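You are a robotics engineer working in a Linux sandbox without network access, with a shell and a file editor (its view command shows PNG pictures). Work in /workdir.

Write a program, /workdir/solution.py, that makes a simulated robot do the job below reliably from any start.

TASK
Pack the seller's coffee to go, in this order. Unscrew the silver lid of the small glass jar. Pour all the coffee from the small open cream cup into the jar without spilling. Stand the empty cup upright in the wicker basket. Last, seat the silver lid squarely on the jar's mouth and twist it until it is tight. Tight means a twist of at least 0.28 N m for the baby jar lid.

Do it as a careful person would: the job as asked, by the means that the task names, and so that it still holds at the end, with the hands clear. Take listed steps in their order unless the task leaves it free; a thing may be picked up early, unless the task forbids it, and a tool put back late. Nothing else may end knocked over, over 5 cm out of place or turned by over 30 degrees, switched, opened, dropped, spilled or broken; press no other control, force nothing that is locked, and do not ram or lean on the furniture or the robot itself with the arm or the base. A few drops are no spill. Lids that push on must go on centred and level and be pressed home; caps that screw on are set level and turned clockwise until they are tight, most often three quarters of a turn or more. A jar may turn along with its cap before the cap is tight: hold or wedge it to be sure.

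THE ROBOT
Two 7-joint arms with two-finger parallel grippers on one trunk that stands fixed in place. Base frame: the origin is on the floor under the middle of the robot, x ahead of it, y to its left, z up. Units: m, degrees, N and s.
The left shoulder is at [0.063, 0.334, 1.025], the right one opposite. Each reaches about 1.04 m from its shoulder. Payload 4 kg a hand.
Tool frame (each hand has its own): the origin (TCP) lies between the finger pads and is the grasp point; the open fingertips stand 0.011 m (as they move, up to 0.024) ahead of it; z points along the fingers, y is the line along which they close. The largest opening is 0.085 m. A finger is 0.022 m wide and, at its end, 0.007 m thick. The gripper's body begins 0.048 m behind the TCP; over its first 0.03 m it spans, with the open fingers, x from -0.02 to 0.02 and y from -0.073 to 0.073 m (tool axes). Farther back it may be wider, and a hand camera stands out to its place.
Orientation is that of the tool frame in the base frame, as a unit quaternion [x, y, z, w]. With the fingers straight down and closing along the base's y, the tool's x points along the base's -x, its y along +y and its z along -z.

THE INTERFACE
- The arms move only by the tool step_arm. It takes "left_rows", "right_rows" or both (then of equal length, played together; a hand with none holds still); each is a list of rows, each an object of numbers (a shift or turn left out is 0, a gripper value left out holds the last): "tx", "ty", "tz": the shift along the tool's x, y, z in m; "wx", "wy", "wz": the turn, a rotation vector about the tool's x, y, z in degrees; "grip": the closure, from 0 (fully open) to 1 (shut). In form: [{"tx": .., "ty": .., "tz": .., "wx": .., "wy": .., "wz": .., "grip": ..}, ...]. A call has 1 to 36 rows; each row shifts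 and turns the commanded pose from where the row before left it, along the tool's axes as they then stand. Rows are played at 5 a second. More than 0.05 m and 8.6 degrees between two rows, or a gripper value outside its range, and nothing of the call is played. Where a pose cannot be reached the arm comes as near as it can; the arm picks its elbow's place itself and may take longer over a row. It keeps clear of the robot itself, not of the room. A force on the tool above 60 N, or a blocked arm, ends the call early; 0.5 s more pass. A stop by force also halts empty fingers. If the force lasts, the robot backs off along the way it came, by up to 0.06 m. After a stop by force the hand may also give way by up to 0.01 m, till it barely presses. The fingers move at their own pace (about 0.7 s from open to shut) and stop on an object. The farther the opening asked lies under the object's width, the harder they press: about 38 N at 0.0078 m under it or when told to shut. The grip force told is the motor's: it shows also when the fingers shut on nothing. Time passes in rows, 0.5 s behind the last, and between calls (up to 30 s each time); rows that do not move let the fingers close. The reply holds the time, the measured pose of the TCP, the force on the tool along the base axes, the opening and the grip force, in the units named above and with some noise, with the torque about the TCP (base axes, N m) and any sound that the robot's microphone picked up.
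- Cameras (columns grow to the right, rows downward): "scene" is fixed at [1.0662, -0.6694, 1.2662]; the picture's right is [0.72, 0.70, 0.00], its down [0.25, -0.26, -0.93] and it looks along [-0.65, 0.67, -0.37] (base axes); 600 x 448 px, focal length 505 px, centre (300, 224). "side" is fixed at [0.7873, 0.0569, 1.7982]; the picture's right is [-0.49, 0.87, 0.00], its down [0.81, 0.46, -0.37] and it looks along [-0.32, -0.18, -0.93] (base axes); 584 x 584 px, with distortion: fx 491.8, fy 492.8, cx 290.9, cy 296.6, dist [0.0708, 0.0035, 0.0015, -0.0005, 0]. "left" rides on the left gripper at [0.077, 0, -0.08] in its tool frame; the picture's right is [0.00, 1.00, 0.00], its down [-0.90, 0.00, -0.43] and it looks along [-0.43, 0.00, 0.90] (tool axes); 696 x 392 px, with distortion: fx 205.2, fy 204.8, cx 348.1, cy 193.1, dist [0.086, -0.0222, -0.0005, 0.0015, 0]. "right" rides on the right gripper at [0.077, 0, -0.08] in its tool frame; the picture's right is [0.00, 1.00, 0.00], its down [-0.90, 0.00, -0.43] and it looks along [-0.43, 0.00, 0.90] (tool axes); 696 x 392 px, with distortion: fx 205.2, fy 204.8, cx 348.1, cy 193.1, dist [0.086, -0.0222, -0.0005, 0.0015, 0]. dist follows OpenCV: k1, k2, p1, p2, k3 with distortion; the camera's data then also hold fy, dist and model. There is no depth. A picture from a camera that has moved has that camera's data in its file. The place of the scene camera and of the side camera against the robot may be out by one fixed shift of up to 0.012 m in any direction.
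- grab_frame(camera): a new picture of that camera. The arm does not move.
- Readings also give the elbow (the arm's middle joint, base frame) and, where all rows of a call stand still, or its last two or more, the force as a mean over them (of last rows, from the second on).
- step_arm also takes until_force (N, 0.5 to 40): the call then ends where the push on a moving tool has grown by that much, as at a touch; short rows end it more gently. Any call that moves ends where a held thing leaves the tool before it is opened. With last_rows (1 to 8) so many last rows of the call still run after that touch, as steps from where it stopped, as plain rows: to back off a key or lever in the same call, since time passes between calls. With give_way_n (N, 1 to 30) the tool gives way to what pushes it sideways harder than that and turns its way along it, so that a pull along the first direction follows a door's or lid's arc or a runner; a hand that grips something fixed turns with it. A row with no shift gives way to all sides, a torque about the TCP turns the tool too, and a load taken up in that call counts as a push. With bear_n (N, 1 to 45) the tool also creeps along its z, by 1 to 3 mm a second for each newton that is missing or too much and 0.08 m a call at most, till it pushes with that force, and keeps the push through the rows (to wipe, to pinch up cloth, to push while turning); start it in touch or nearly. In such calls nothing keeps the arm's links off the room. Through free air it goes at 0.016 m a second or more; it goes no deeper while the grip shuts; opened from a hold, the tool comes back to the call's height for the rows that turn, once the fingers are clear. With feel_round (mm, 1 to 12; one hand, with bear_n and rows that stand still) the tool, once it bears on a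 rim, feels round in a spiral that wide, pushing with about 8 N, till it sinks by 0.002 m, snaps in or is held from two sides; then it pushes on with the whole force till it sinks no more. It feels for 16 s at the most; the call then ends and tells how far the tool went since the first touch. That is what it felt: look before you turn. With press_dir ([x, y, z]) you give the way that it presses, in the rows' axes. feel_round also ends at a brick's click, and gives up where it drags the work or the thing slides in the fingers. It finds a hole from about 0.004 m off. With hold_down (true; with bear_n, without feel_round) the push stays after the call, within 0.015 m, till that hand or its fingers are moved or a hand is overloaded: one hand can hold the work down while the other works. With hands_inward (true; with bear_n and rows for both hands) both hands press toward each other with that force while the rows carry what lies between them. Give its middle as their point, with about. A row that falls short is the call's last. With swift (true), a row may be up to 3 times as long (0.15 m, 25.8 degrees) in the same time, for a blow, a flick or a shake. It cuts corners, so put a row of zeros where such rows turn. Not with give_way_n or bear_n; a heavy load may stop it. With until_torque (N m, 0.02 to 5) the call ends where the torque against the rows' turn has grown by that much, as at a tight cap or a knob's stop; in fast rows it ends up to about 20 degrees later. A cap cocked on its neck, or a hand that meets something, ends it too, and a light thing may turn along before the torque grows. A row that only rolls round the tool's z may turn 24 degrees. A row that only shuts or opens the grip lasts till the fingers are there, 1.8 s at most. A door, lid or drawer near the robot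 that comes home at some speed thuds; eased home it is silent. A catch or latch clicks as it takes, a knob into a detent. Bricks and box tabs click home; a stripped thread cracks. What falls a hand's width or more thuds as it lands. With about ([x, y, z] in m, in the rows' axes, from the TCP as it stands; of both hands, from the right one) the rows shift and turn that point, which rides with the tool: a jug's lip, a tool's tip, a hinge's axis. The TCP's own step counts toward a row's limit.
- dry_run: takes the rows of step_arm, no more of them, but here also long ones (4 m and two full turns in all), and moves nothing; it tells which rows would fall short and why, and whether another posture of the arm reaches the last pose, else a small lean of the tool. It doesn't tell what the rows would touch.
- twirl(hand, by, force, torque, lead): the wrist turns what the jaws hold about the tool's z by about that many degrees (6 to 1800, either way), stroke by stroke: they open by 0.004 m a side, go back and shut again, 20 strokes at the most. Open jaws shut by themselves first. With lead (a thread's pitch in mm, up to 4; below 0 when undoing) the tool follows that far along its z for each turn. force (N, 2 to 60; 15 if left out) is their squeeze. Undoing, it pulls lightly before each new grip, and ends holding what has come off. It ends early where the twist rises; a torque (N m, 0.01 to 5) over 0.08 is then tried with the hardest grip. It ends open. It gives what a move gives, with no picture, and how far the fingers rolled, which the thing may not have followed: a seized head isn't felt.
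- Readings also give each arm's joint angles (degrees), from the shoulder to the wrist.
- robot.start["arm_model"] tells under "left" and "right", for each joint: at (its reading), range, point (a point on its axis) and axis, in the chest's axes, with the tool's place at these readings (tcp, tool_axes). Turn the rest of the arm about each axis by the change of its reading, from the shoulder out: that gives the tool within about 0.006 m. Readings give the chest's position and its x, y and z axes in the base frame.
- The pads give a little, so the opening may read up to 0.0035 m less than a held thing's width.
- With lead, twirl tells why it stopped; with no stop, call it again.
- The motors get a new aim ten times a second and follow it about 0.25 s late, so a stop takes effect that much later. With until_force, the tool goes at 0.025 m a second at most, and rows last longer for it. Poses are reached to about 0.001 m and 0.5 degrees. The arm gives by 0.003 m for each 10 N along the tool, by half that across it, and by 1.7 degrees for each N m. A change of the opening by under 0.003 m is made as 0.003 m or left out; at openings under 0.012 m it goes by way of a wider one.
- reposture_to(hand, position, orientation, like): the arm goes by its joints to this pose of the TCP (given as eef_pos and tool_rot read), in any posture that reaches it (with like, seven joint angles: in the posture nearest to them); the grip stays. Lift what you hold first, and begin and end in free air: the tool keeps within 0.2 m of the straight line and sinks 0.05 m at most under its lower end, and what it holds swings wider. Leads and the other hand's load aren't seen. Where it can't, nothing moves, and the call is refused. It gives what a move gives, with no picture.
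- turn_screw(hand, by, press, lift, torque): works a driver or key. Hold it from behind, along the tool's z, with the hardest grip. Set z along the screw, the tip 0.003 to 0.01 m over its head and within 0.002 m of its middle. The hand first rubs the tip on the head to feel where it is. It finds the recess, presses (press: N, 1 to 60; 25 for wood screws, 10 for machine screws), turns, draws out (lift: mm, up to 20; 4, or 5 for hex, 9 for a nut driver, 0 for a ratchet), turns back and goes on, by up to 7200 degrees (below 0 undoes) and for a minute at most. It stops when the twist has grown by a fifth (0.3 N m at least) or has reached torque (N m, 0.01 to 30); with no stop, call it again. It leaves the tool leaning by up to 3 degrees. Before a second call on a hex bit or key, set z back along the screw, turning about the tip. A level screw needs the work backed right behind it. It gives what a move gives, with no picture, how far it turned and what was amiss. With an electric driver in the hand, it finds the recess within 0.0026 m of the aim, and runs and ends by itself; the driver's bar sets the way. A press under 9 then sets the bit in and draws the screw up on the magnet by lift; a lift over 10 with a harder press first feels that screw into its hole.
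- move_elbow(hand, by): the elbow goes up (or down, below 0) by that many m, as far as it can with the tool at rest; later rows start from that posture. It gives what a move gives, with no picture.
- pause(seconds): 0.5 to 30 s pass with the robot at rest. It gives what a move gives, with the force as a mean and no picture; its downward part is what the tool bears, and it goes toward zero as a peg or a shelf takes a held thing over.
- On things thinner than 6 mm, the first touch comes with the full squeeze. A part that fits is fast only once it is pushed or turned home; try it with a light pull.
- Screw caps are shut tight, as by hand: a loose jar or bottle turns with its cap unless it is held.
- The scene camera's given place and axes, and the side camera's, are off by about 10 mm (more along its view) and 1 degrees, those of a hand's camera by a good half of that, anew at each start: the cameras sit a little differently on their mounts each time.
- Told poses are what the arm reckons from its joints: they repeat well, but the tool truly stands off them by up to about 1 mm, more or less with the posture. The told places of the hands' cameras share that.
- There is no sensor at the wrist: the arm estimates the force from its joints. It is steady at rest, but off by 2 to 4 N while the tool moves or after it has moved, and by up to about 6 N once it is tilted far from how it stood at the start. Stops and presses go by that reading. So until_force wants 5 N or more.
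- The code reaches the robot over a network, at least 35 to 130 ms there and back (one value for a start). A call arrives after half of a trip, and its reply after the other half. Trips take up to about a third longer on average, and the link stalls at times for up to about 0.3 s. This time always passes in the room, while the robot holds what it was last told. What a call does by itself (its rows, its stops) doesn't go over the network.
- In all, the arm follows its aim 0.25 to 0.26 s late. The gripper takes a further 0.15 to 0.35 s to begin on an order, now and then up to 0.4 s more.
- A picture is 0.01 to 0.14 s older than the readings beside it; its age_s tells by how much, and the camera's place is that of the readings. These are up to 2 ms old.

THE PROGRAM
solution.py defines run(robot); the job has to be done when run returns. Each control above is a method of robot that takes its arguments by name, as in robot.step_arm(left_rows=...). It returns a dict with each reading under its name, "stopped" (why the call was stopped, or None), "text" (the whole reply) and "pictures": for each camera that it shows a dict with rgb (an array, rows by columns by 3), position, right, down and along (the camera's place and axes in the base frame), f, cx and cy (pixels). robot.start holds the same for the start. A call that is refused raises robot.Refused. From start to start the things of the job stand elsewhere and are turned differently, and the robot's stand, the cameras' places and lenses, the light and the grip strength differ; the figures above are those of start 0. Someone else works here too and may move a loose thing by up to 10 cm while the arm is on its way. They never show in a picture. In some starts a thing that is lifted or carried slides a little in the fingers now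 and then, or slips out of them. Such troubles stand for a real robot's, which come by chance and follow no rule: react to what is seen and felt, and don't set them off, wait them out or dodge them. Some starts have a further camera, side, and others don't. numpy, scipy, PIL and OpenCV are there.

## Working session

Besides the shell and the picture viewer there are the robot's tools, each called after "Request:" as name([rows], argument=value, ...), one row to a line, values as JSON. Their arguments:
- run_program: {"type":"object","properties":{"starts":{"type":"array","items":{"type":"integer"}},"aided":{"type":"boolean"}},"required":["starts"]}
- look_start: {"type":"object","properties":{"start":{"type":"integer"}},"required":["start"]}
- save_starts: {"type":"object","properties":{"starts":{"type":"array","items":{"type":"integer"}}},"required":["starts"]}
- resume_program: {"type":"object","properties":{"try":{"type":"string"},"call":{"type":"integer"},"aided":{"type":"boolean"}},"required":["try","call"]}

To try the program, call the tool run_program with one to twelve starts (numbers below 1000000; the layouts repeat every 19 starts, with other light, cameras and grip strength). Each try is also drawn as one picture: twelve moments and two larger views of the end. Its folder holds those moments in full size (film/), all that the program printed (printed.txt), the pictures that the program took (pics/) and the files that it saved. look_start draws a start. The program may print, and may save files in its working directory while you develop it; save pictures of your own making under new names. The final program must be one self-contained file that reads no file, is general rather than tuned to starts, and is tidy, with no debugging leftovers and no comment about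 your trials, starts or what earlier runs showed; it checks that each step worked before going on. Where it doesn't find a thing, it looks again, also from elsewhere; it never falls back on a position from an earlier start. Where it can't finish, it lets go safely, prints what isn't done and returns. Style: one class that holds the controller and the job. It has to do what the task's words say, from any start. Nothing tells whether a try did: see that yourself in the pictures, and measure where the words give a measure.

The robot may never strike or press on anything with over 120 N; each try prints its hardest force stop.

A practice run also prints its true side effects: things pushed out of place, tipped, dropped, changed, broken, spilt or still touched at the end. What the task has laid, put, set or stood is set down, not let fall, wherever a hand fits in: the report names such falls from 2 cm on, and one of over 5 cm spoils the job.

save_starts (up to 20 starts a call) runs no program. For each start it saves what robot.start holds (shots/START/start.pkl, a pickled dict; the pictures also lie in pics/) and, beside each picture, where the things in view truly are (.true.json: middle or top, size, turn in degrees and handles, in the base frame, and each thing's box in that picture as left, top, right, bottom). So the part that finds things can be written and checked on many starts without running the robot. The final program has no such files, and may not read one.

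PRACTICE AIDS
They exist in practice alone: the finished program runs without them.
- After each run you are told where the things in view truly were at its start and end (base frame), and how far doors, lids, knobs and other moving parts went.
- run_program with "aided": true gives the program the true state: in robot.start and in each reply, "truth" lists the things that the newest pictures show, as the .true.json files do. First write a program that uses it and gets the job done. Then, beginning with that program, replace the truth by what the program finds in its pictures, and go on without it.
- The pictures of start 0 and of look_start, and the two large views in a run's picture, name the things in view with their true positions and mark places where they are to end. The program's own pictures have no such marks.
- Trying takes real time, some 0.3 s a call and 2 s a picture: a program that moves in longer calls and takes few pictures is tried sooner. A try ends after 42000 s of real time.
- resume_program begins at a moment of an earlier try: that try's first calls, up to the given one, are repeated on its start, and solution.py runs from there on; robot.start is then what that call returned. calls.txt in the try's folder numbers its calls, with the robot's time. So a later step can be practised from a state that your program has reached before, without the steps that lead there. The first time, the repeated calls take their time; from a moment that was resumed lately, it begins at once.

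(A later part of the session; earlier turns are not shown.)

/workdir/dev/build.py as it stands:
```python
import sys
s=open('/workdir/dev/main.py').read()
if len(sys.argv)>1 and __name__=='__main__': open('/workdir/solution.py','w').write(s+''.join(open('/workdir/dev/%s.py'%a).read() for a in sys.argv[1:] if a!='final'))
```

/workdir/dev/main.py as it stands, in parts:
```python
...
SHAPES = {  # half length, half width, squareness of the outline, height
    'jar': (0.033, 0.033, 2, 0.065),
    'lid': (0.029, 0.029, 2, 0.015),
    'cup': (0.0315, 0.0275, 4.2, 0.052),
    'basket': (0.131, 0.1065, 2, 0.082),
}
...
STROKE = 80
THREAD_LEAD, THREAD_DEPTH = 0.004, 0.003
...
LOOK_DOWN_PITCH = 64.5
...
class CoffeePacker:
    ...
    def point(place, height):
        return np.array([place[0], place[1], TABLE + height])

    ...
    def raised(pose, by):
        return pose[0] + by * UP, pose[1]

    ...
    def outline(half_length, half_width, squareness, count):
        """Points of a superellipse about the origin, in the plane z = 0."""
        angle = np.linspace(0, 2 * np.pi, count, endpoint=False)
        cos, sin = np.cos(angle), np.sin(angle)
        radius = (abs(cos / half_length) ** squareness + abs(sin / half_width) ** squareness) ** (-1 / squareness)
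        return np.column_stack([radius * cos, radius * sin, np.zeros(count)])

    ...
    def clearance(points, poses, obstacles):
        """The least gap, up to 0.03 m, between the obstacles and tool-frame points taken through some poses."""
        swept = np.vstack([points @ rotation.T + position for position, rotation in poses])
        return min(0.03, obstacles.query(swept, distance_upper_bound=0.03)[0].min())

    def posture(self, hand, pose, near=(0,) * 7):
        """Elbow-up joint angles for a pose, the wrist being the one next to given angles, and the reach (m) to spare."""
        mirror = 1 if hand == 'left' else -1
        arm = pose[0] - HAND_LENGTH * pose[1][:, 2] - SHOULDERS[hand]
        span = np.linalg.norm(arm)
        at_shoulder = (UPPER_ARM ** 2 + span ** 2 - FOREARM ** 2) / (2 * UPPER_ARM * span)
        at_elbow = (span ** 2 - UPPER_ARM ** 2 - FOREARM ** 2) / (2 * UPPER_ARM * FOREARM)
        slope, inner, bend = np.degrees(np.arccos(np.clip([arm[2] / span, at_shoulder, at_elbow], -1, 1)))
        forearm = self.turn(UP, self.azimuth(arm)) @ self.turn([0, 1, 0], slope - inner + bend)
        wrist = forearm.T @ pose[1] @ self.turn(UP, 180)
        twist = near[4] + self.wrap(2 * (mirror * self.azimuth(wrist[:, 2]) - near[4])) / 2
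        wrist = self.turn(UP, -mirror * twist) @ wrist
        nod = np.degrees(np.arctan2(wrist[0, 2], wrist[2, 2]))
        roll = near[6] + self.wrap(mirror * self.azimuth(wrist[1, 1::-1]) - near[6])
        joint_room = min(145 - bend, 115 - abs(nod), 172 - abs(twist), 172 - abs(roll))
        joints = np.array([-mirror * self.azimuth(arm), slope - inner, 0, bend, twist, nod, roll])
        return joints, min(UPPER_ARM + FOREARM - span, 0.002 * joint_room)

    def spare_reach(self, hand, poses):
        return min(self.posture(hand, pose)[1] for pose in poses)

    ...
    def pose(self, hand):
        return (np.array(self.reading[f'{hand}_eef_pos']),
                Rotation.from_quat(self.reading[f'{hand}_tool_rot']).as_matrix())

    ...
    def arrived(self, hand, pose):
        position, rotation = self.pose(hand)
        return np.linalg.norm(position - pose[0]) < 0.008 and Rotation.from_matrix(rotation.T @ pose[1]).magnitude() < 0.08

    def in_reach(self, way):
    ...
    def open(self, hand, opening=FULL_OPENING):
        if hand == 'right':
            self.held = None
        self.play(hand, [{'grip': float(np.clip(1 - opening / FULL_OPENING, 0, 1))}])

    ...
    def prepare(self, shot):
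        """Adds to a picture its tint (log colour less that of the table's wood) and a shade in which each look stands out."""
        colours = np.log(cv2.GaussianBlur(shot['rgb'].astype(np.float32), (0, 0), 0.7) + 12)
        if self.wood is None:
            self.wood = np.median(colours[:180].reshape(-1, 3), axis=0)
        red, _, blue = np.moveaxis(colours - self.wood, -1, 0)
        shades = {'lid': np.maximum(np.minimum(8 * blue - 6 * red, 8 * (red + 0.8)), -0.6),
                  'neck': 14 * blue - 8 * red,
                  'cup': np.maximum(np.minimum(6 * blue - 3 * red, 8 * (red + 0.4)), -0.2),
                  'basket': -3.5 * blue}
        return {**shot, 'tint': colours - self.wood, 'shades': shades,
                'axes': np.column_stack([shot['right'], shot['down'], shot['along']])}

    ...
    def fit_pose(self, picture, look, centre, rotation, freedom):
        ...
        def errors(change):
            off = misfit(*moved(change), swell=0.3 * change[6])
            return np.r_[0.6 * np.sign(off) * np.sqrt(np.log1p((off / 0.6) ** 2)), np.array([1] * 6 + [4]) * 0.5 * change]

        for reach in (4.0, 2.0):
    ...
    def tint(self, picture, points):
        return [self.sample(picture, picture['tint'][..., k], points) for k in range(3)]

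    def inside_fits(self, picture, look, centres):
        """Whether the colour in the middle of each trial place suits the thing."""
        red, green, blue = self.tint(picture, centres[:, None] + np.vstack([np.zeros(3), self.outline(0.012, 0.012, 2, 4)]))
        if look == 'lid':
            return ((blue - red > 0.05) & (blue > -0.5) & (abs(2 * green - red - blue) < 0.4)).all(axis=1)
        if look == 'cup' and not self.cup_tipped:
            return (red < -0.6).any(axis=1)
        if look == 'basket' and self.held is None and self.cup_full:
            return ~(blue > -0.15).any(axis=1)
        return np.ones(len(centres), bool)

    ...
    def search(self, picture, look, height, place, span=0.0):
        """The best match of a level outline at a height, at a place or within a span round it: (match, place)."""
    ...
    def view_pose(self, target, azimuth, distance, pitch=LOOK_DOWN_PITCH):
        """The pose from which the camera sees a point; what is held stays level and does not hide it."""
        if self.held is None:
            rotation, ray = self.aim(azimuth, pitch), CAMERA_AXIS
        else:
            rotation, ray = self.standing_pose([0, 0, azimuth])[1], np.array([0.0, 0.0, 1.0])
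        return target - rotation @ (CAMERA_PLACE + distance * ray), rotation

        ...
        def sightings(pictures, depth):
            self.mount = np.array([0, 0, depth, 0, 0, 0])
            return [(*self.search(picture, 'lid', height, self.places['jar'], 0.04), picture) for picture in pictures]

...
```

```bash
cd /workdir && sed -n 420,790p dev/main.py
```

```text
                trials = trials[np.linalg.norm(trials[:, 1:3] - trials[0, 1:3], axis=1) > 8 * step]
        trials = np.vstack([np.r_[0, place]] + [
            self.scan(picture, look, self.point(seed, height), 0.008 + 3 * step, step, 7.5)[:1] for seed in seeds])
        best = trials[trials[:, 0].argmax()]
        if best[0] < 0.3:
            return best[0], best[1:]
        freedom = np.array([0.01, 0.01, 0, 0, 0, 0 if look in ('lid', 'neck') else 10])
        centre, rotation = self.fit_pose(picture, look, self.point(best[1:], height), self.turn(UP, best[3]), freedom)
        return best[0], np.r_[centre[:2], self.azimuth(rotation[:, 0])]

    def look_of(self, name):
        """The outline by which a thing is known, and its height."""
        if name == 'jar':
            return ('neck', NECK_HEIGHT) if self.jar_open else ('lid', SHAPES['jar'][3])
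        in_basket = name == 'cup' and not self.cup_full and self.cup_is_in_basket()
        return name, SHAPES[name][3] + BASKET_FLOOR * in_basket

    def sight(self, picture, name, spans):
        """Looks for a thing in widening spans round its last place, and notes where it is."""
        look, height = self.look_of(name)
        for span in spans:
            match, place = self.search(picture, look, height, self.places[name], span)
            if match > LOOKS[look][3]:
                self.places[name] = place
                return True
        return False

    def view_pose(self, target, azimuth, distance, pitch=LOOK_DOWN_PITCH):
        """The pose from which the camera sees a point; what is held stays level and does not hide it."""
        if self.held is None:
            rotation, ray = self.aim(azimuth, pitch), CAMERA_AXIS
        else:
            rotation, ray = self.standing_pose([0, 0, azimuth])[1], np.array([0.0, 0.0, 1.0])
        return target - rotation @ (CAMERA_PLACE + distance * ray), rotation

    def find(self, name):
        """Looks for a thing from above its last place, then from farther off and from elsewhere."""
        if self.holder is not None:
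            raise RuntimeError(f'the {name} is not where it was')
        place, height = self.places[name], self.look_of(name)[1]
        radial, near = self.radial('right', place), 0.3 if self.held or name == 'basket' else 0.27 - height
        views = [(place, radial, near, 0.13), (place, radial - 25, 0.36, 0.25), (place, radial + 25, 0.36, 0.25)]
        views += [(view, view[2], 0.36, 0.3) for view in sorted(OVERVIEWS, key=lambda view: abs(view[1] - place[1]))]
        for spot, azimuth, distance, span in views:
            poses = [self.view_pose(self.point(spot, height), azimuth, distance, pitch) for pitch in (LOOK_DOWN_PITCH, 55, 45)]
            pose = next((pose for pose in poses if self.spare_reach('right', [pose]) > 0.005), None)
            if pose is not None:
                self.travel('right', pose)
                self.places[name] = np.array([spot[0], spot[1], place[2]])
                if self.sight(self.snap(), name, (span,)):
                    return
                self.places[name] = place
        raise RuntimeError(f'the {name} is nowhere to be seen')

    def stays(self, name):
        """Tells whether a thing is still at its place; if it is not, finds the new one."""
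        before = self.places[name]
        if not self.sight(self.snap(), name, (0, 0.13)):
            self.find(name)
            return False
        shift, swing = self.places[name][:2] - before[:2], self.wrap(2 * (self.places[name][2] - before[2])) / 2
        return np.linalg.norm(shift) < (0.015 if name == 'basket' else 0.008) and (name != 'cup' or abs(swing) < 8)

    def expect(self, name):
        if not self.stays(name):
            raise RuntimeError(f'the {name} was moved')

    def calibrate(self, pictures):
        """Finds the error of the camera's mount, and the jar, from pictures of its lid; the last three are close ones."""
        height, level, least_match = SHAPES['jar'][3], np.eye(3), LOOKS['lid'][3]

        def sightings(pictures, depth):
            self.mount = np.array([0, 0, depth, 0, 0, 0])
            return [(*self.search(picture, 'lid', height, self.places['jar'], 0.04), picture) for picture in pictures]

        def worst_match(depth):
            return min(match for match, _, _ in sightings(pictures[-3:], depth))

        match, depth = max((worst_match(depth) - 2 * abs(depth), depth) for depth in np.arange(-4, 5) * 0.007)
        if match < least_match:
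            raise RuntimeError('the jar was not seen from all sides')
        misfits = [self.edges(picture, 'lid', self.point(place, height), level)
                   for match, place, picture in sightings(pictures, depth) if match > least_match]
        spread = np.array([0.005, 0.005, 0.008, 0.5, 0.5, 0.5])
        guess = self.point(self.places['jar'], height)

        def errors(x):
            centre = guess + 0.005 * np.r_[x[6:8], 0]
            return np.concatenate([misfit(centre, level, x[:6] * spread, x[8] * 0.3) for misfit in misfits]
                                  + [1.5 * x[:6], [1.5 * x[8]]])

        fit = least_squares(errors, np.zeros(9))
        fit = least_squares(errors, fit.x, loss='soft_l1', f_scale=0.7)
        if max(np.median(abs(part)) for part in np.split(fit.fun[:-7], len(misfits))) > 0.8:
            raise RuntimeError('the views of the jar do not agree')
        self.mount = fit.x[:6] * spread
        self.places['jar'] = np.r_[guess[:2] + 0.005 * fit.x[6:8], 0]

    def best_sighting(self, pictures, name):
        """The place at which several pictures agree best that a thing stands."""
        look, height = self.look_of(name)
        options = []
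        for picture in pictures:
            place = self.search(picture, look, height, picture['position'] * [1, 1, 0], 0.27)[1]
            sightings = sorted((self.search(other, look, height, place) for other in pictures), key=lambda found: -found[0])
            options.append((sightings[0][0] + 0.5 * sightings[1][0], sightings[0][1]))
        return max(options, key=lambda option: option[0])[1]

    def map_table(self, pictures):
        """Notes where the table is bare and where other things than those of the job stand on it."""
        front = min(place[0] for place in self.places.values())
        steps = np.arange(front, 1.0, 0.01), np.arange(-0.75, 0.6, 0.01), TABLE + np.arange(0.005, 0.1, 0.015)
        cells = np.stack(np.meshgrid(*steps, indexing='ij'), -1)
        votes = []
        for picture in pictures:
            tints = cv2.GaussianBlur(picture['tint'], (0, 0), 1.2)
            odd = (abs(tints @ [[11, 0], [-16.5, -3.4], [5.5, 4.5]]).max(axis=2) > 1).astype(np.float32)
            odd = cv2.morphologyEx(odd, cv2.MORPH_CLOSE, np.ones((9, 9)))
            odd[int(picture['cy'] + 0.15 * picture['fy']):] = np.nan
            known = np.zeros(odd.shape, np.uint8)
            for name, place in self.places.items():
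                spots = self.pixels(picture, self.surface(name, place))
                spots = spots[np.isfinite(spots[:, 0])].astype(np.int32)
                if len(spots):
                    cv2.fillConvexPoly(known, cv2.convexHull(spots), 1)
            odd[cv2.dilate(known, np.ones((15, 15))) > 0] = np.nan
            votes.append(self.sample(picture, odd, cells))
        views, odd = np.isfinite(votes).sum(axis=0), np.nansum(votes, axis=0)
        solid = (views >= 2) & (odd > 0.6 * views)
        clutter = cells[solid & solid[..., :3].any(axis=2, keepdims=True)]
        self.clutter = clutter[cKDTree(clutter).query_ball_point(clutter, 0.022, return_length=True) >= 5]
        round_jar = np.linalg.norm(cells[..., :2] - self.places['jar'][:2], axis=-1) < 0.07
        self.bare_table = cKDTree(cells[..., 0, :2][((views >= 1) & (odd < 0.4 * views) | round_jar)[..., 0]])

    def on_table(self, place):
        return self.bare_table.query(place[:2])[0] < 0.008

    def seen_grip(self, picture, top, axes):
        """How the held thing seems to sit in the fingers, looked for round a guess: its top and axes in the tool frame."""
        position, rotation = self.pose('right')
        picture['shades'][self.held] = self.held_shade(picture, position + rotation @ top, rotation @ axes)
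        steps, tilts = np.arange(-0.012, 0.0121, 0.001), np.arange(-15, 16, 3)
        slides = np.stack(np.meshgrid(steps, [0], steps), -1).reshape(-1, 3)
        centres = position + (top + slides) @ rotation.T
        trials = [rotation @ self.turn([0, 1, 0], tilt) @ axes for tilt in tilts]
        scores = np.array([self.match(picture, self.held, centres, trial, 0.0009) for trial in trials])
        scores -= 3 * np.linalg.norm(slides, axis=1) + 0.004 * abs(tilts)[:, None]
        if scores.max() < 0.3:
            return top, axes
        tilt, slide = np.unravel_index(scores.argmax(), scores.shape)
        pinch = abs(axes[1]).round()
        freedom = np.r_[0.005 - 0.004 * pinch, 3 * pinch]
        centre, turned = self.fit_pose(picture, self.held, centres[slide], trials[tilt], freedom)
        return rotation.T @ (centre - position), rotation.T @ turned

    def follow_grip(self):
        """Tells how far (m, degrees) the held thing has slid and tilted since it was taken, and allows for that."""
        if self.held not in LOOKS:
            return 0.0, 0.0
        self.seen = self.seen_grip(self.snap(), *self.seen)
        slide = (self.seen[0] - self.first_seen[0]) * [1, 0, 1]
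        sight_line = (self.seen[0] - CAMERA_PLACE) / np.linalg.norm(self.seen[0] - CAMERA_PLACE)
        if np.linalg.norm(slide) < DEPTH_DOUBT:
            slide -= (slide @ sight_line) * sight_line
        tilt = Rotation.from_matrix(self.seen[1] @ self.first_seen[1].T).as_rotvec(degrees=True)[1]
        lean = np.clip(tilt, -MOST_LEAN[self.held], MOST_LEAN[self.held])
        self.grip = self.first_grip[0] + slide, self.turn([0, 1, 0], lean) @ self.first_grip[1]
        return np.linalg.norm(slide), abs(tilt)

    def held_shade(self, picture, centre, rotation):
        """A picture in which the held thing is evenly light and all else is darker."""
        rim = self.rim(self.held, 40)[0] @ rotation.T
        if self.held == 'lid':
            face = np.nanmedian(self.tint(picture, centre + 0.5 * rim), axis=1)
            return -np.minimum(np.linalg.norm((picture['tint'] - face) @ [[1, -7], [1, 0], [1, 7]], axis=2), 1.3)
        shade = picture['tint'] @ [-3, 0, 6]
        level = np.nanmedian(self.sample(picture, shade, centre + 0.9 * rim))
        return np.clip(shade, level - 2.0, level - 0.5)

    def held_top(self):
        position, rotation = self.pose('right')
        return position + rotation @ self.grip[0]

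    def held_tilt(self):
        """How far (degrees) the held thing leans from the upright."""
        return np.degrees(np.arccos(np.clip(self.pose('right')[1][2] @ self.grip[1][:, 2], -1, 1)))

    def check_grip(self):
        """A thing that has shifted too far in the fingers is to be set down and taken anew."""
        if np.greater(self.follow_grip(), MOST_SLIDE[self.held]).any():
            raise RuntimeError(f'the {self.held} has slid in the fingers')

    def shows_coffee(self, picture, centre):
        """Whether a good part of a small level disc is as dark as coffee."""
        disc = centre + np.vstack([self.outline(radius, radius, 2, 12) for radius in (0.004, 0.008, 0.012)])
        return np.mean(self.tint(picture, disc)[0] < -0.6) > 0.25

    # ------------------------------------------------------------------ planning

    def grasps(self, name, place):
        """The ways to take a thing: (pose, width of the thing between the fingers)."""
        pitch, height = GRIPS[name]
        if name == 'cup':
            sides = [(place[2] + 90 * k, 2 * SHAPES[name][(k + 1) % 2]) for k in range(4)]
        else:
            sides = [(self.radial('right', place) + off, 2 * SHAPES[name][0]) for off in range(-100, 101, 20)]
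        pitches = (pitch, pitch - 30) if name == 'jar' else (pitch,)
        return [((self.point(place, height), self.aim(azimuth, pitch)), width)
                for pitch in pitches for azimuth, width in sides]

    @staticmethod
    def opening_for(width):
        return min(FULL_OPENING, width + 0.018)

    def rate_grasp(self, pose, width, obstacles):
        """The room round a grasp (m), less a little for a hand that is turned far from its arm."""
        way = [pose, self.raised(pose, 0.03), self.raised(pose, 0.06)]
        gap = self.clearance(self.hand_points(self.opening_for(width)), way, obstacles)
        reach = self.spare_reach('right', [pose, self.at_height(pose, SAFE_HEIGHT)])
        askew = self.wrap(self.azimuth(pose[1][:, 0]) - self.radial('right', pose[0]))
        return min(gap, 2 * reach) - 0.008 * (askew / 90) ** 2

    def best_grasp(self, name, places, holder=None):
        obstacles = self.obstacles([name], places, holder)
        options = [(self.rate_grasp(pose, width, obstacles), pose, width)
                   for pose, width in self.grasps(name, places[name])]
        return max(options, key=lambda option: option[0])

    def holder_way(self, jar, azimuth):
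        """The left hand's poses on its way to the jar: high up, in front of it, round it."""
        rotation = self.aim(azimuth, HOLD_PITCH)
        hold = self.point(jar, HOLD_HEIGHT) - 0.003 * self.heading(azimuth)
        front = hold - 0.075 * rotation[:, 2]
        inward = min(azimuth, -10)
        high = self.point(jar, 0.17) - 0.14 * self.heading(inward)
        return [(high, self.aim(inward, HOLD_PITCH)), (front, rotation), (hold, rotation)]

    def lid_pose(self, azimuth, jar=None):
        """The right hand on the lid of the shut jar."""
        height = SHAPES['jar'][3] - SHAPES['lid'][3] + GRIPS['lid'][1]
        return self.point(self.places['jar'] if jar is None else jar, height), self.aim(azimuth, 90)

    def best_hold(self, places):
        """The azimuth from which both hands have most room at the jar, and that room."""
        obstacles = self.obstacles(['jar'], places)
        holder, turner = self.hand_points(FULL_OPENING), self.hand_points(self.opening_for(2 * SHAPES['lid'][0]))
        options = []
        for azimuth in range(-80, 21, 10):
            way = self.holder_way(places['jar'], azimuth)
            strokes = [self.lid_pose(azimuth + share * STROKE, places['jar']) for share in (-0.5, 0, 0.5)]
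            room = min(self.clearance(holder, way, obstacles), 0.004 + self.clearance(turner, strokes, obstacles),
                       self.spare_reach('left', way),
                       2 * self.spare_reach('right', [self.at_height(strokes[1], SAFE_HEIGHT)]))
            options.append((room - 0.004 * ((azimuth + 15) / 60) ** 2, azimuth))
        return max(options)

    def room_at_jar(self, places, cup_to_take):
        room = self.best_hold(places)[0]
        return min(room, self.best_grasp('cup', places)[0]) if cup_to_take else room

    def free_spot(self, name, near, holder):
        """The nearest place on bare table where the right hand has room to put a thing and take it again."""
        obstacles = self.obstacles([name], holder=holder)
        steps = np.arange(-0.34, 0.35, 0.02)
        spots = np.stack(np.meshgrid(steps, steps), -1).reshape(-1, 2) + near[:2]
        spots = [spot for spot in spots[np.argsort(np.linalg.norm(spots - near[:2], axis=1))] if self.on_table(spot)]
        for apart, room in ((0.085, 0.025), (0.06, 0.014), (0.045, 0.005)):
            for spot in spots:
                pose = self.point(spot, GRIPS[name][1]), self.aim(self.radial('right', spot), GRIPS[name][0])
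                if (obstacles.query(self.point(spot, 0.02))[0] > apart
                        and self.rate_grasp(pose, 2 * SHAPES[name][0], obstacles) > room):
                    return np.r_[spot, self.radial('right', spot)]
        raise RuntimeError(f'there is no free place for the {name}')

    # ------------------------------------------------------------------ handling

    def take(self, name, lift):
        """Picks a thing up with the right hand; looks at it all the way down and follows it if it was moved."""
        for _ in range(ATTEMPTS):
            to_pour = name == 'cup' and self.cup_full
            room, pose, width = self.best_pouring_grasp(lift) if to_pour else self.best_grasp(name, self.places)
            if room < 0.002:
                raise RuntimeError(f'there is no room to take the {name}')
            self.travel('right', self.at_height(pose, SAFE_HEIGHT))
            self.open('right', self.opening_for(width))
            for height in (0.065, 0.035 if name == 'lid' else 0.045, 0.0):
                if not self.stays(name):
                    break
                pose = min((grasp for grasp, _ in self.grasps(name, self.places[name])),
                           key=lambda grasp: np.linalg.norm(grasp[1] - pose[1]))
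                self.move('right', [self.raised(pose, height)], shift=0.01, until_force=10)
            else:
                break
        else:
            raise RuntimeError(f'the {name} keeps moving')
        self.shut_on('right', name, width)
        self.note_grip(name)
        self.glide(self.raised(self.pose('right'), lift), shift=0.012)

    def grip_on(self, name, rotation):
        """The top and the axes, in the tool frame, of a standing thing that is taken with the hand turned so."""
        facing = self.azimuth(rotation[:, 0])
        if name == 'cup':
            facing += 90 * np.round((self.places['cup'][2] - facing) / 90)
        return (SHAPES[name][3] - GRIPS[name][1]) * rotation[2], rotation.T @ self.turn(UP, facing)

    def note_grip(self, name):
        self.held, self.held_width = name, self.width('right')
        self.first_grip = self.grip = self.grip_on(name, self.pose('right')[1])
        if name in LOOKS:
            self.first_seen = self.seen = self.seen_grip(self.snap(), *self.grip)

    def standing_pose(self, place, floor=0.0):
        """The pose of the right hand at which the held thing stands upright at a place, the hand turned as told."""
        top, axes = self.grip
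        rotation = self.turn(UP, place[2] - self.azimuth(axes[0])) @ axes.T
        return self.point(place, floor + SHAPES[self.held][3]) - rotation @ top, rotation

    def put(self, pose):
        """Lowers the held thing, which would stand at this pose of the hand, till it touches, and lets go."""
        if self.pose('right')[0][2] > pose[0][2] + 0.022:
            self.move('right', [self.raised(pose, 0.02)], shift=0.005, until_force=8)
        if not self.push('right', [self.raised(pose, -0.015)], shift=0.002, until_force=6):
            raise RuntimeError(f'the {self.held} met nothing to stand on')
        self.open('right', self.opening_for(self.held_width) - 0.003)
        self.move('right', [self.raised(self.pose('right'), 0.05)], shift=0.012)
        self.rise('right')

    def put_aside(self, holder=None):
        name = self.held
        spot = self.free_spot(name, self.pose('right')[0], holder)
        self.follow_grip()
        self.glide(self.at_height(self.standing_pose(spot), self.pose('right')[0][2]), shift=0.03, turn=7)
        self.places[name] = spot
        self.glide(self.raised(self.standing_pose(spot), 0.035))
        self.follow_grip()
        self.put(self.standing_pose(spot))

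    def make_room(self, cup_to_take):
        """Shifts the jar a little if the hands could not work round it where it stands."""
        if self.room_at_jar(self.places, cup_to_take) > 0.014:
            return
        jar, best = self.places['jar'], (self.room_at_jar(self.places, cup_to_take), None)
        obstacles, rotation = self.obstacles(['jar']), self.best_grasp('jar', self.places)[1][1]
        for distance in (0.035, 0.06, 0.09, 0.13):
            for direction in range(0, 360, 30):
                place = jar + distance * self.heading(direction)
                landing = self.point(place, GRIPS['jar'][1]), rotation
                if self.on_table(place) and self.rate_grasp(landing, 2 * SHAPES['jar'][0], obstacles) > 0.006 \
                        and obstacles.query(landing[0])[0] > 0.05:
                    room = self.room_at_jar({**self.places, 'jar': place}, cup_to_take)
                    best = max(best, (room, place), key=lambda option: option[0])
            if best[0] > 0.014:
                break
        if best[1] is not None:
            self.take('jar', 0.012)
            position, rotation = self.pose('right')
            self.places['jar'] = best[1]
            self.glide((np.r_[best[1][:2], position[2]], rotation))
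            self.put(self.raised(self.pose('right'), -0.012))
            self.find('jar')

    def hold_jar(self):
        """Closes the left hand round the jar while the right hand watches from above."""
        room, azimuth = self.best_hold(self.places)
        if room < 0.006:
            raise RuntimeError('there is no room to hold the jar')
        self.travel('right', self.at_height(self.lid_pose(azimuth), SAFE_HEIGHT))
        self.expect('jar')
        self.travel('left', self.holder_way(self.places['jar'], azimuth)[0])
        self.holder = self.holder_way(self.places['jar'], azimuth)
```

```bash
cd /workdir && sed -n 790,1140p dev/main.py
```

```text
        self.holder = self.holder_way(self.places['jar'], azimuth)
        self.open('left')
        for stage, options in ((1, {'shift': 0.025}), (2, {'shift': 0.01, 'until_force': 10})):
            self.expect('jar')
            self.holder = self.holder_way(self.places['jar'], azimuth)
            self.move('left', [self.holder[stage]], **options)
        self.expect('jar')
        self.shut_on('left', 'jar', 2 * SHAPES['jar'][0])
        self.expect('jar')
        return azimuth

    def release_jar(self):
        if self.holder is not None:
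            high, front, _ = self.holder
            self.open('left')
            if self.pose('left')[0][2] < high[0][2] - 0.02:
                self.push('left', [front, high], shift=0.02, turn=5)
            self.holder = None
        self.park_left()

    def regrip_lid(self, pose):
        lid_width = 2 * SHAPES['lid'][0]
        self.open('right', lid_width + 0.014)
        self.move('right', [pose], shift=0.015)
        if np.linalg.norm(self.pose('right')[0] - pose[0]) > 0.0025:
            self.move('right', [pose])
        self.shut_on('right', 'lid', lid_width)

    def lid_lifts(self):
        """Pulls lightly on the lid and tells whether it came up without the jar; if not, lets go of it."""
        stopped = self.push('right', [self.raised(self.pose('right'), 0.014)], shift=0.002, until_force=9)
        if not stopped and self.pose('left')[0][2] < self.holder[-1][0][2] + 0.004:
            return True
        self.open('right', 2 * SHAPES['lid'][0] + 0.014)
        self.push('left', self.holder[-1:], shift=0.002)
        return False

    def lid_comes_off(self, azimuth):
        """Undoes the lid stroke by stroke till it lifts; one that was turned before may be free already."""
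        if self.lid_loosened:
            self.regrip_lid(self.raised(self.lid_pose(azimuth), THREAD_DEPTH))
            if self.lid_lifts():
                return True
        self.lid_loosened, rise = True, THREAD_LEAD * STROKE / 360
        for stroke in range(9):
            lifted = min(stroke * rise, THREAD_DEPTH)
            self.regrip_lid(self.raised(self.lid_pose(azimuth - STROKE / 2), lifted))
            self.move('right', [self.raised(self.lid_pose(azimuth + STROKE / 2), lifted + rise)], turn=6)
            if stroke >= 3 and self.lid_lifts():
                return True
        return False

    def let_go(self):
        """Sets down what is held and takes both hands clear."""
        if self.held:
            with suppress(RuntimeError):
                self.rise('right')
                self.put_aside()
        if self.held:
            with suppress(RuntimeError):
                self.push('right', [self.at_height(self.pose('right'), TABLE)], shift=0.004, until_force=6)
        self.open('right', self.width('right') + 0.015)
        self.rise('right')
        self.open('right')
        self.release_jar()

    # ------------------------------------------------------------------ the job

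    def survey(self):
        """Finds the things, the error of the camera's mount and the free room on the table."""
        self.park_left()
        self.mount, pictures = np.zeros(6), []
        for view in OVERVIEWS:
            self.travel('right', self.view_pose(self.point(view, 0), view[2], 0.42))
            pictures.append(self.snap())
        self.places = {'jar': self.best_sighting(pictures, 'jar')}
        self.find('jar')
        for askew, pitch in ((60, 70), (-60, 70), (0, LOOK_DOWN_PITCH)):
            jar = self.point(self.places['jar'], SHAPES['jar'][3])
            self.travel('right', self.view_pose(jar, self.radial('right', jar) + askew, 0.2, pitch))
            pictures.append(self.snap())
        self.calibrate(pictures)
        self.places.update({name: self.best_sighting(pictures[:3], name) for name in ('cup', 'basket')})
        for name in ('basket', 'cup'):
            from_afar = self.places[name]
            self.find(name)
            if np.linalg.norm(self.places[name][:2] - from_afar[:2]) > 0.025:
                raise RuntimeError(f'the {name} was moved')
        self.map_table(pictures)

    def look_round(self):
        """Finds the things anew, and with them whether the lid is on the jar."""
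        jar = self.places['jar']
        self.travel('right', self.view_pose(self.point(jar, 0), self.radial('right', jar), 0.27))
        picture = self.snap()
        shut, opened = (self.search(picture, look, height, jar, 0.13)[0] - LOOKS[look][3]
                        for look, height in (('lid', SHAPES['jar'][3]), ('neck', NECK_HEIGHT)))
        if max(shut, opened) > 0:
            self.jar_open = opened > shut
        if self.jar_open:
            self.places.setdefault('lid', jar)
        else:
            self.places.pop('lid', None)
        for name in list(self.places):
            self.find(name)

    def unscrew(self):
        if self.jar_open:
            return
        self.make_room(cup_to_take=self.cup_full)
        azimuth = self.hold_jar()
        if not self.lid_comes_off(azimuth):
            raise RuntimeError('the lid does not come off')
        self.jar_open = True
        self.note_grip('lid')
        self.glide(self.at_height(self.lid_pose(azimuth), SAFE_HEIGHT - 0.03))
        self.put_aside()
        self.release_jar()
        self.find('lid')

    def pours(self):
        """The ways to pour: (front corner of the cup, azimuth of the hand)."""
        radial = self.radial('right', self.places['jar'])
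        return [(side, radial + sign * askew) for side in (-1, 1) for sign in (-1, 1) for askew in (20, 28, 35, 45, 60)]

    def pouring_way(self, side, azimuth, tilts, grip=None):
        """Poses that tip the cup over a front corner, that lip staying over the jar's mouth."""
        top, axes = grip or self.grip
        spout = self.heading(90 * np.round(self.azimuth(axes[2]) / 90) + 45 * side)
        rim = self.outline(*SHAPES['cup'][:3], 360)
        lip = top + axes @ rim[np.argmax(rim @ spout)]
        way = []
        for tilt in tilts:
            tipped = self.turn(np.cross(UP, spout), tilt) @ axes.T
            swing = self.turn(UP, azimuth - self.azimuth(tipped[:, 2]))
            gap = np.interp(tilt, [0, 20, 30, 40, 50, 70], [0.064, 0.059, 0.052, 0.041, 0.031, 0.021])
            over = self.point(self.places['jar'], MOUTH_HEIGHT + gap) - 0.007 * swing @ spout
            way.append((over - swing @ tipped @ lip, swing @ tipped))
        return way

    def backed_off(self, pose, distance):
        return pose[0] - distance * (self.heading(self.azimuth(pose[1][:, 2])) - 0.2 * UP), pose[1]

    def rate_pour(self, choice, grip, start, joints, obstacles):
        """The room (m) round the hand and in the wrist for a pour, less a little for the swing to get there.

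        A bent wrist counts as room: near a straight one the arm jerks, and the coffee would slosh.
        """
        pour = self.pouring_way(*choice, range(0, 113, 8), grip)
        room = self.clearance(self.hand_points(2 * SHAPES['cup'][0]), pour[::2], obstacles)
        for pose in self.soft_way(start, self.backed_off(pour[0], 0.09)):
            joints, spare = self.posture('right', pose, joints)
            room = min(room, spare + 0.02, 0.015 + 0.0005 * abs(joints[5]))
        for pose in pour:
            joints, spare = self.posture('right', pose, joints)
            room = min(room, spare, 0.001 * abs(joints[5]))
        return room - 0.00005 * abs(self.wrap(choice[1] - self.azimuth(start[1][:, 2])))

    def best_pouring_grasp(self, lift):
        """The grasp of the full cup that leaves most room there and in the pour: (room there, pose, width)."""
        round_cup, round_jar = self.obstacles(['cup']), self.obstacles(['cup', 'jar'])
        options = []
        for pose, width in self.grasps('cup', self.places['cup']):
            room, start = self.rate_grasp(pose, width, round_cup), self.raised(pose, lift)
            grip, joints = self.grip_on('cup', pose[1]), self.posture('right', self.at_height(pose, SAFE_HEIGHT))[0]
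            if room > 0.002:
                pour = max(self.rate_pour(choice, grip, start, joints, round_jar) for choice in self.pours())
                options.append((min(room, pour), room, pose, width))
        if not options:
            raise RuntimeError('there is no room to take the cup')
        return max(options, key=lambda option: option[0])[1:]

    def bring_cup_to_jar(self):
        """Takes the cup to the jar in a posture from which it can be tipped; returns the corner and the azimuth."""
        choices = self.pours()
        for attempt in range(2 * ATTEMPTS):
            state = self.grip, self.pose('right'), self.reading['right_joint angles'], self.obstacles(['cup', 'jar'])
            choice = max(choices, key=lambda choice: self.rate_pour(choice, *state))
            self.glide(self.backed_off(self.pouring_way(*choice, [0])[0], 0.09))
            elbow_swung_out = abs(self.reading['right_joint angles'][2]) > 30
            if elbow_swung_out and attempt < ATTEMPTS:
                self.call('move_elbow', hand='right', by=0.3)
            elif not self.in_reach(self.pouring_way(*choice, range(0, 121, 8))):
                choices.remove(choice)
            elif self.stays('jar'):
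                self.glide(self.backed_off(self.pouring_way(*choice, [0])[0], 0.05))
                if self.stays('jar'):
                    return choice
        raise RuntimeError('the cup cannot be brought over the jar')

    def pour(self):
        if not self.cup_full:
            return
        self.unscrew()
        self.make_room(cup_to_take=True)
        self.take('cup', 0.085)
        self.check_grip()
        side, azimuth = self.bring_cup_to_jar()
        self.check_grip()
        self.glide(self.pouring_way(side, azimuth, [0])[0])
        self.cup_tipped = True
        self.push('right', self.pouring_way(side, azimuth, np.r_[1, 3, 6, np.arange(9, 112, 3.2)]), turn=8.5)
        self.call('pause', seconds=2.5)
        self.move('right', self.pouring_way(side, azimuth, np.r_[np.arange(self.held_tilt() - 4, 0, -4), 0]), turn=8.5)
        self.glide(self.backed_off(self.pose('right'), 0.1))
        self.follow_grip()
        if self.shows_coffee(self.snap(), self.held_top() - 0.045 * self.pose('right')[1] @ self.grip[1][:, 2]):
            raise RuntimeError('there is still coffee in the cup')
        self.cup_full = False

    def basket_pose(self):
        """The pose in which the held cup stands in the basket with most room round the hand."""
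        basket = self.places['basket']
        obstacles = self.obstacles(['cup'])
        hand = self.hand_points(self.opening_for(self.held_width))
        options = []
        for askew in range(-60, 61, 15):
            azimuth = self.radial('right', basket) + askew
            for beyond in (-0.03, -0.015, 0, 0.01, 0.02):
                pose = self.standing_pose([*(basket + beyond * self.heading(azimuth))[:2], azimuth], BASKET_FLOOR)
                room = min(self.clearance(hand, [pose], obstacles), self.spare_reach('right', [self.raised(pose, 0.13)]))
                if room > 0.004:
                    options.append((room - 0.3 * abs(beyond) - 0.003 * (askew / 60) ** 2, pose))
        if not options:
            raise RuntimeError('the cup cannot be put into the basket')
        return max(options, key=lambda option: option[0])[1]

    def cup_is_in_basket(self):
        return np.linalg.norm(self.places['cup'][:2] - self.places['basket'][:2]) < 0.06

    def stow_cup(self):
        if self.held is None:
            if self.cup_is_in_basket():
                return
            self.take('cup', 0.085)
        self.find('basket')
        self.glide(self.raised(self.basket_pose(), 0.13), shift=0.03, turn=7)
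        self.follow_grip()
        pose = self.basket_pose()
        self.places['cup'] = pose[0]
        self.glide(self.raised(pose, 0.1))
        self.put(pose)
        self.find('basket')
        self.find('cup')
        if not self.cup_is_in_basket():
            raise RuntimeError('the cup is not in the basket')

    def clear_lid_from_jar(self):
        """Moves the lid away if it lies where the left hand is to hold the jar."""
        others = {name: place for name, place in self.places.items() if name != 'lid'}
        room, azimuth = self.best_hold(self.places)
        holder = self.holder_way(self.places['jar'], azimuth)
        if room < min(0.014, self.best_hold(others)[0]) or self.best_grasp('lid', self.places, holder)[0] < 0.01:
            self.take('lid', 0.1)
            self.put_aside(self.holder_way(self.places['jar'], self.best_hold(others)[1]))
            self.find('lid')
            self.find('jar')

    def shut_jar(self):
        self.unscrew()
        self.find('lid')
        self.find('jar')
        if not self.shows_coffee(self.snap(), self.point(self.places['jar'], 0.01)):
            raise RuntimeError('there is no coffee in the jar')
        self.clear_lid_from_jar()
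        self.make_room(cup_to_take=False)
        azimuth = self.hold_jar()
        self.take('lid', 0.085)
        self.seat_lid(azimuth)
        if self.tighten(azimuth) < 180:
            raise RuntimeError('the lid sits askew')

    def seat_lid(self, azimuth):
        """Sets the held lid level on the jar and feels round till no side of it rides on the rim."""
        place, foot = [*self.places['jar'][:2], azimuth + STROKE / 2], SHAPES['jar'][3] - SHAPES['lid'][3] + THREAD_DEPTH
        self.check_grip()
        self.glide(self.at_height(self.standing_pose(place, foot), self.pose('right')[0][2]), shift=0.03, turn=7)
        self.check_grip()
        self.glide(self.raised(self.standing_pose(place, foot), 0.02))
        self.check_grip()
        seat = self.standing_pose(place, foot)
        self.glide(self.raised(seat, 0.014))
        self.push('right', [self.raised(seat, -0.006)], shift=0.001, until_force=6)
        for attempt in range(4):
            if attempt > 0:
                self.play('right', [{}] * 4, bear_n=10, feel_round=4)
            self.follow_grip()
            highest = self.held_top()[2] + SHAPES['lid'][0] * np.radians(self.held_tilt())
            if highest < TABLE + foot + SHAPES['lid'][3] + 0.0055:
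                break
        else:
            raise RuntimeError('the lid does not find its seat')
        self.places['jar'] = np.r_[self.held_top()[:2], 0]
        self.held, self.jar_open = None, False
        del self.places['lid']

    def tighten(self, azimuth):
        """Turns the seated lid in small steps till both wrists feel that it is tight; returns the turn it took."""
        turned, twists, bias = 0, [0.0] * 6, 0.0
        for stroke in range(1, 10):
            sunk = min(turned / 360 * THREAD_LEAD, THREAD_DEPTH)
            self.regrip_lid(self.raised(self.lid_pose(azimuth + STROKE / 2), THREAD_DEPTH - sunk))
            left_at_rest = self.reading['left_ft_torque'][2]
            while turned < stroke * STROKE:
                step = 4 if twists[-1] - bias > 0.3 else 8
                sink = step / 360 * THREAD_LEAD if sunk < THREAD_DEPTH else 0.0
                if self.play('right', [{'wz': step / 2, 'tz': sink / 2}] * 2 + [{}] * 2):
                    raise RuntimeError('the hand was stopped while it turned the lid')
                turned += step
                twists.append((self.reading['right_ft_torque'][2] - self.reading['left_ft_torque'][2] + left_at_rest) / 2)
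                bias = np.clip(np.median(twists), 0, 0.15)
                if min(twists[-2:]) - bias > 2 * TIGHT or np.mean(twists[-6:]) - bias > 1.5 * TIGHT:
                    return turned
        raise RuntimeError('the lid does not get tight')

    def leave_jar(self):
        """Takes the hands clear and sees that the jar stands with its lid on."""
        if self.jar_open:
            self.shut_jar()
        self.let_go()
        self.find('jar')

    def attempt(self, step):
        """Does a step, if need be several times over, and tells whether it worked."""
        for attempt in range(ATTEMPTS):
            try:
                if attempt > 0 and step != self.survey:
                    self.look_round()
                step()
                return True
            except RuntimeError as trouble:
                print(f'Trouble: {trouble}.')
                with suppress(RuntimeError):
                    self.let_go()
        return False

    def work(self):
        steps = [(self.survey, 'finding the things'), (self.unscrew, 'unscrewing the lid'),
                 (self.pour, 'pouring the coffee'), (self.stow_cup, 'standing the cup in the basket'),
                 (self.shut_jar, 'screwing the lid on tight'), (self.leave_jar, 'checking the shut jar')]
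        for index, (step, _) in enumerate(steps):
            if not self.attempt(step):
                print('Not done: ' + ', '.join(words for _, words in steps[index:]) + '.')
                return
        print('The coffee is packed.')


def run(robot):
    CoffeePacker(robot).work()
```

```bash
cd /workdir && cp dev/main.py dev/main_v9.py && python3 - <<'EOF'
s=open('dev/main.py').read()
def rep(a,b):
    global s
    assert s.count(a)==1,(a,s.count(a))
    s=s.replace(a,b)
rep('"""Elbow-up joint angles for a pose, the wrist being the one next to given angles, and the reach (m) to spare."""',
    '"""Elbow-up joint angles for a pose, with the wrist next to given angles, and the reach (m) to spare."""')
rep("""        return np.linalg.norm(position - pose[0]) < 0.008 and Rotation.from_matrix(rotation.T @ pose[1]).magnitude() < 0.08
""","""        askew = Rotation.from_matrix(rotation.T @ pose[1]).magnitude()
        return np.linalg.norm(position - pose[0]) < 0.008 and askew < 0.08
""")
rep('"""Adds to a picture its tint (log colour less that of the table\'s wood) and a shade in which each look stands out."""',
    '"""Adds to a picture its tint (log colour less that of the table) and shades in which the looks stand out."""')
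rep("""            return np.r_[0.6 * np.sign(off) * np.sqrt(np.log1p((off / 0.6) ** 2)), np.array([1] * 6 + [4]) * 0.5 * change]
""","""            softened = 0.6 * np.sign(off) * np.sqrt(np.log1p((off / 0.6) ** 2))
            return np.r_[softened, np.array([1] * 6 + [4]) * 0.5 * change]
""")
rep("""        red, green, blue = self.tint(picture, centres[:, None] + np.vstack([np.zeros(3), self.outline(0.012, 0.012, 2, 4)]))
""","""        middle = np.vstack([np.zeros(3), self.outline(0.012, 0.012, 2, 4)])
        red, green, blue = self.tint(picture, centres[:, None] + middle)
""")
rep("""            poses = [self.view_pose(self.point(spot, height), azimuth, distance, pitch) for pitch in (LOOK_DOWN_PITCH, 55, 45)]
""","""            target = self.point(spot, height)
            poses = [self.view_pose(target, azimuth, distance, pitch) for pitch in (LOOK_DOWN_PITCH, 55, 45)]
""")
rep('"""Finds the error of the camera\'s mount, and the jar, from pictures of its lid; the last three are close ones."""',
    '"""Finds the jar and the error of the camera\'s mount from pictures of the lid, the last three close ones."""')
rep("""            sightings = sorted((self.search(other, look, height, place) for other in pictures), key=lambda found: -found[0])
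""","""            sightings = [self.search(other, look, height, place) for other in pictures]
            sightings.sort(key=lambda found: -found[0])
""")
rep('"""How the held thing seems to sit in the fingers, looked for round a guess: its top and axes in the tool frame."""',
    '"""How the held thing seems to sit in the fingers, sought round a guess: top and axes in the tool frame."""')
rep("""                room = min(self.clearance(hand, [pose], obstacles), self.spare_reach('right', [self.raised(pose, 0.13)]))
""","""                reach = self.spare_reach('right', [self.raised(pose, 0.13)])
                room = min(self.clearance(hand, [pose], obstacles), reach)
""")
rep("""        place, foot = [*self.places['jar'][:2], azimuth + STROKE / 2], SHAPES['jar'][3] - SHAPES['lid'][3] + THREAD_DEPTH
""","""        place = [*self.places['jar'][:2], azimuth + STROKE / 2]
        foot = SHAPES['jar'][3] - SHAPES['lid'][3] + THREAD_DEPTH
""")
rep("""                twists.append((self.reading['right_ft_torque'][2] - self.reading['left_ft_torque'][2] + left_at_rest) / 2)
""","""                right, left = (self.reading[f'{hand}_ft_torque'][2] for hand in ('right', 'left'))
                twists.append((right - left + left_at_rest) / 2)
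""")
open('dev/main.py','w').write(s)
EOF
awk 'length > 120 {print FNR": "length}' dev/main.py; python3 dev/build.py final && python3 -m py_compile solution.py && cmp solution.py dev/main.py && echo same; python3 -m pyflakes solution.py 2>/dev/null; grep -n "open(" solution.py | grep -v "self.open\|def open"; wc -l solution.py
```

```text
same
1146 solution.py
```

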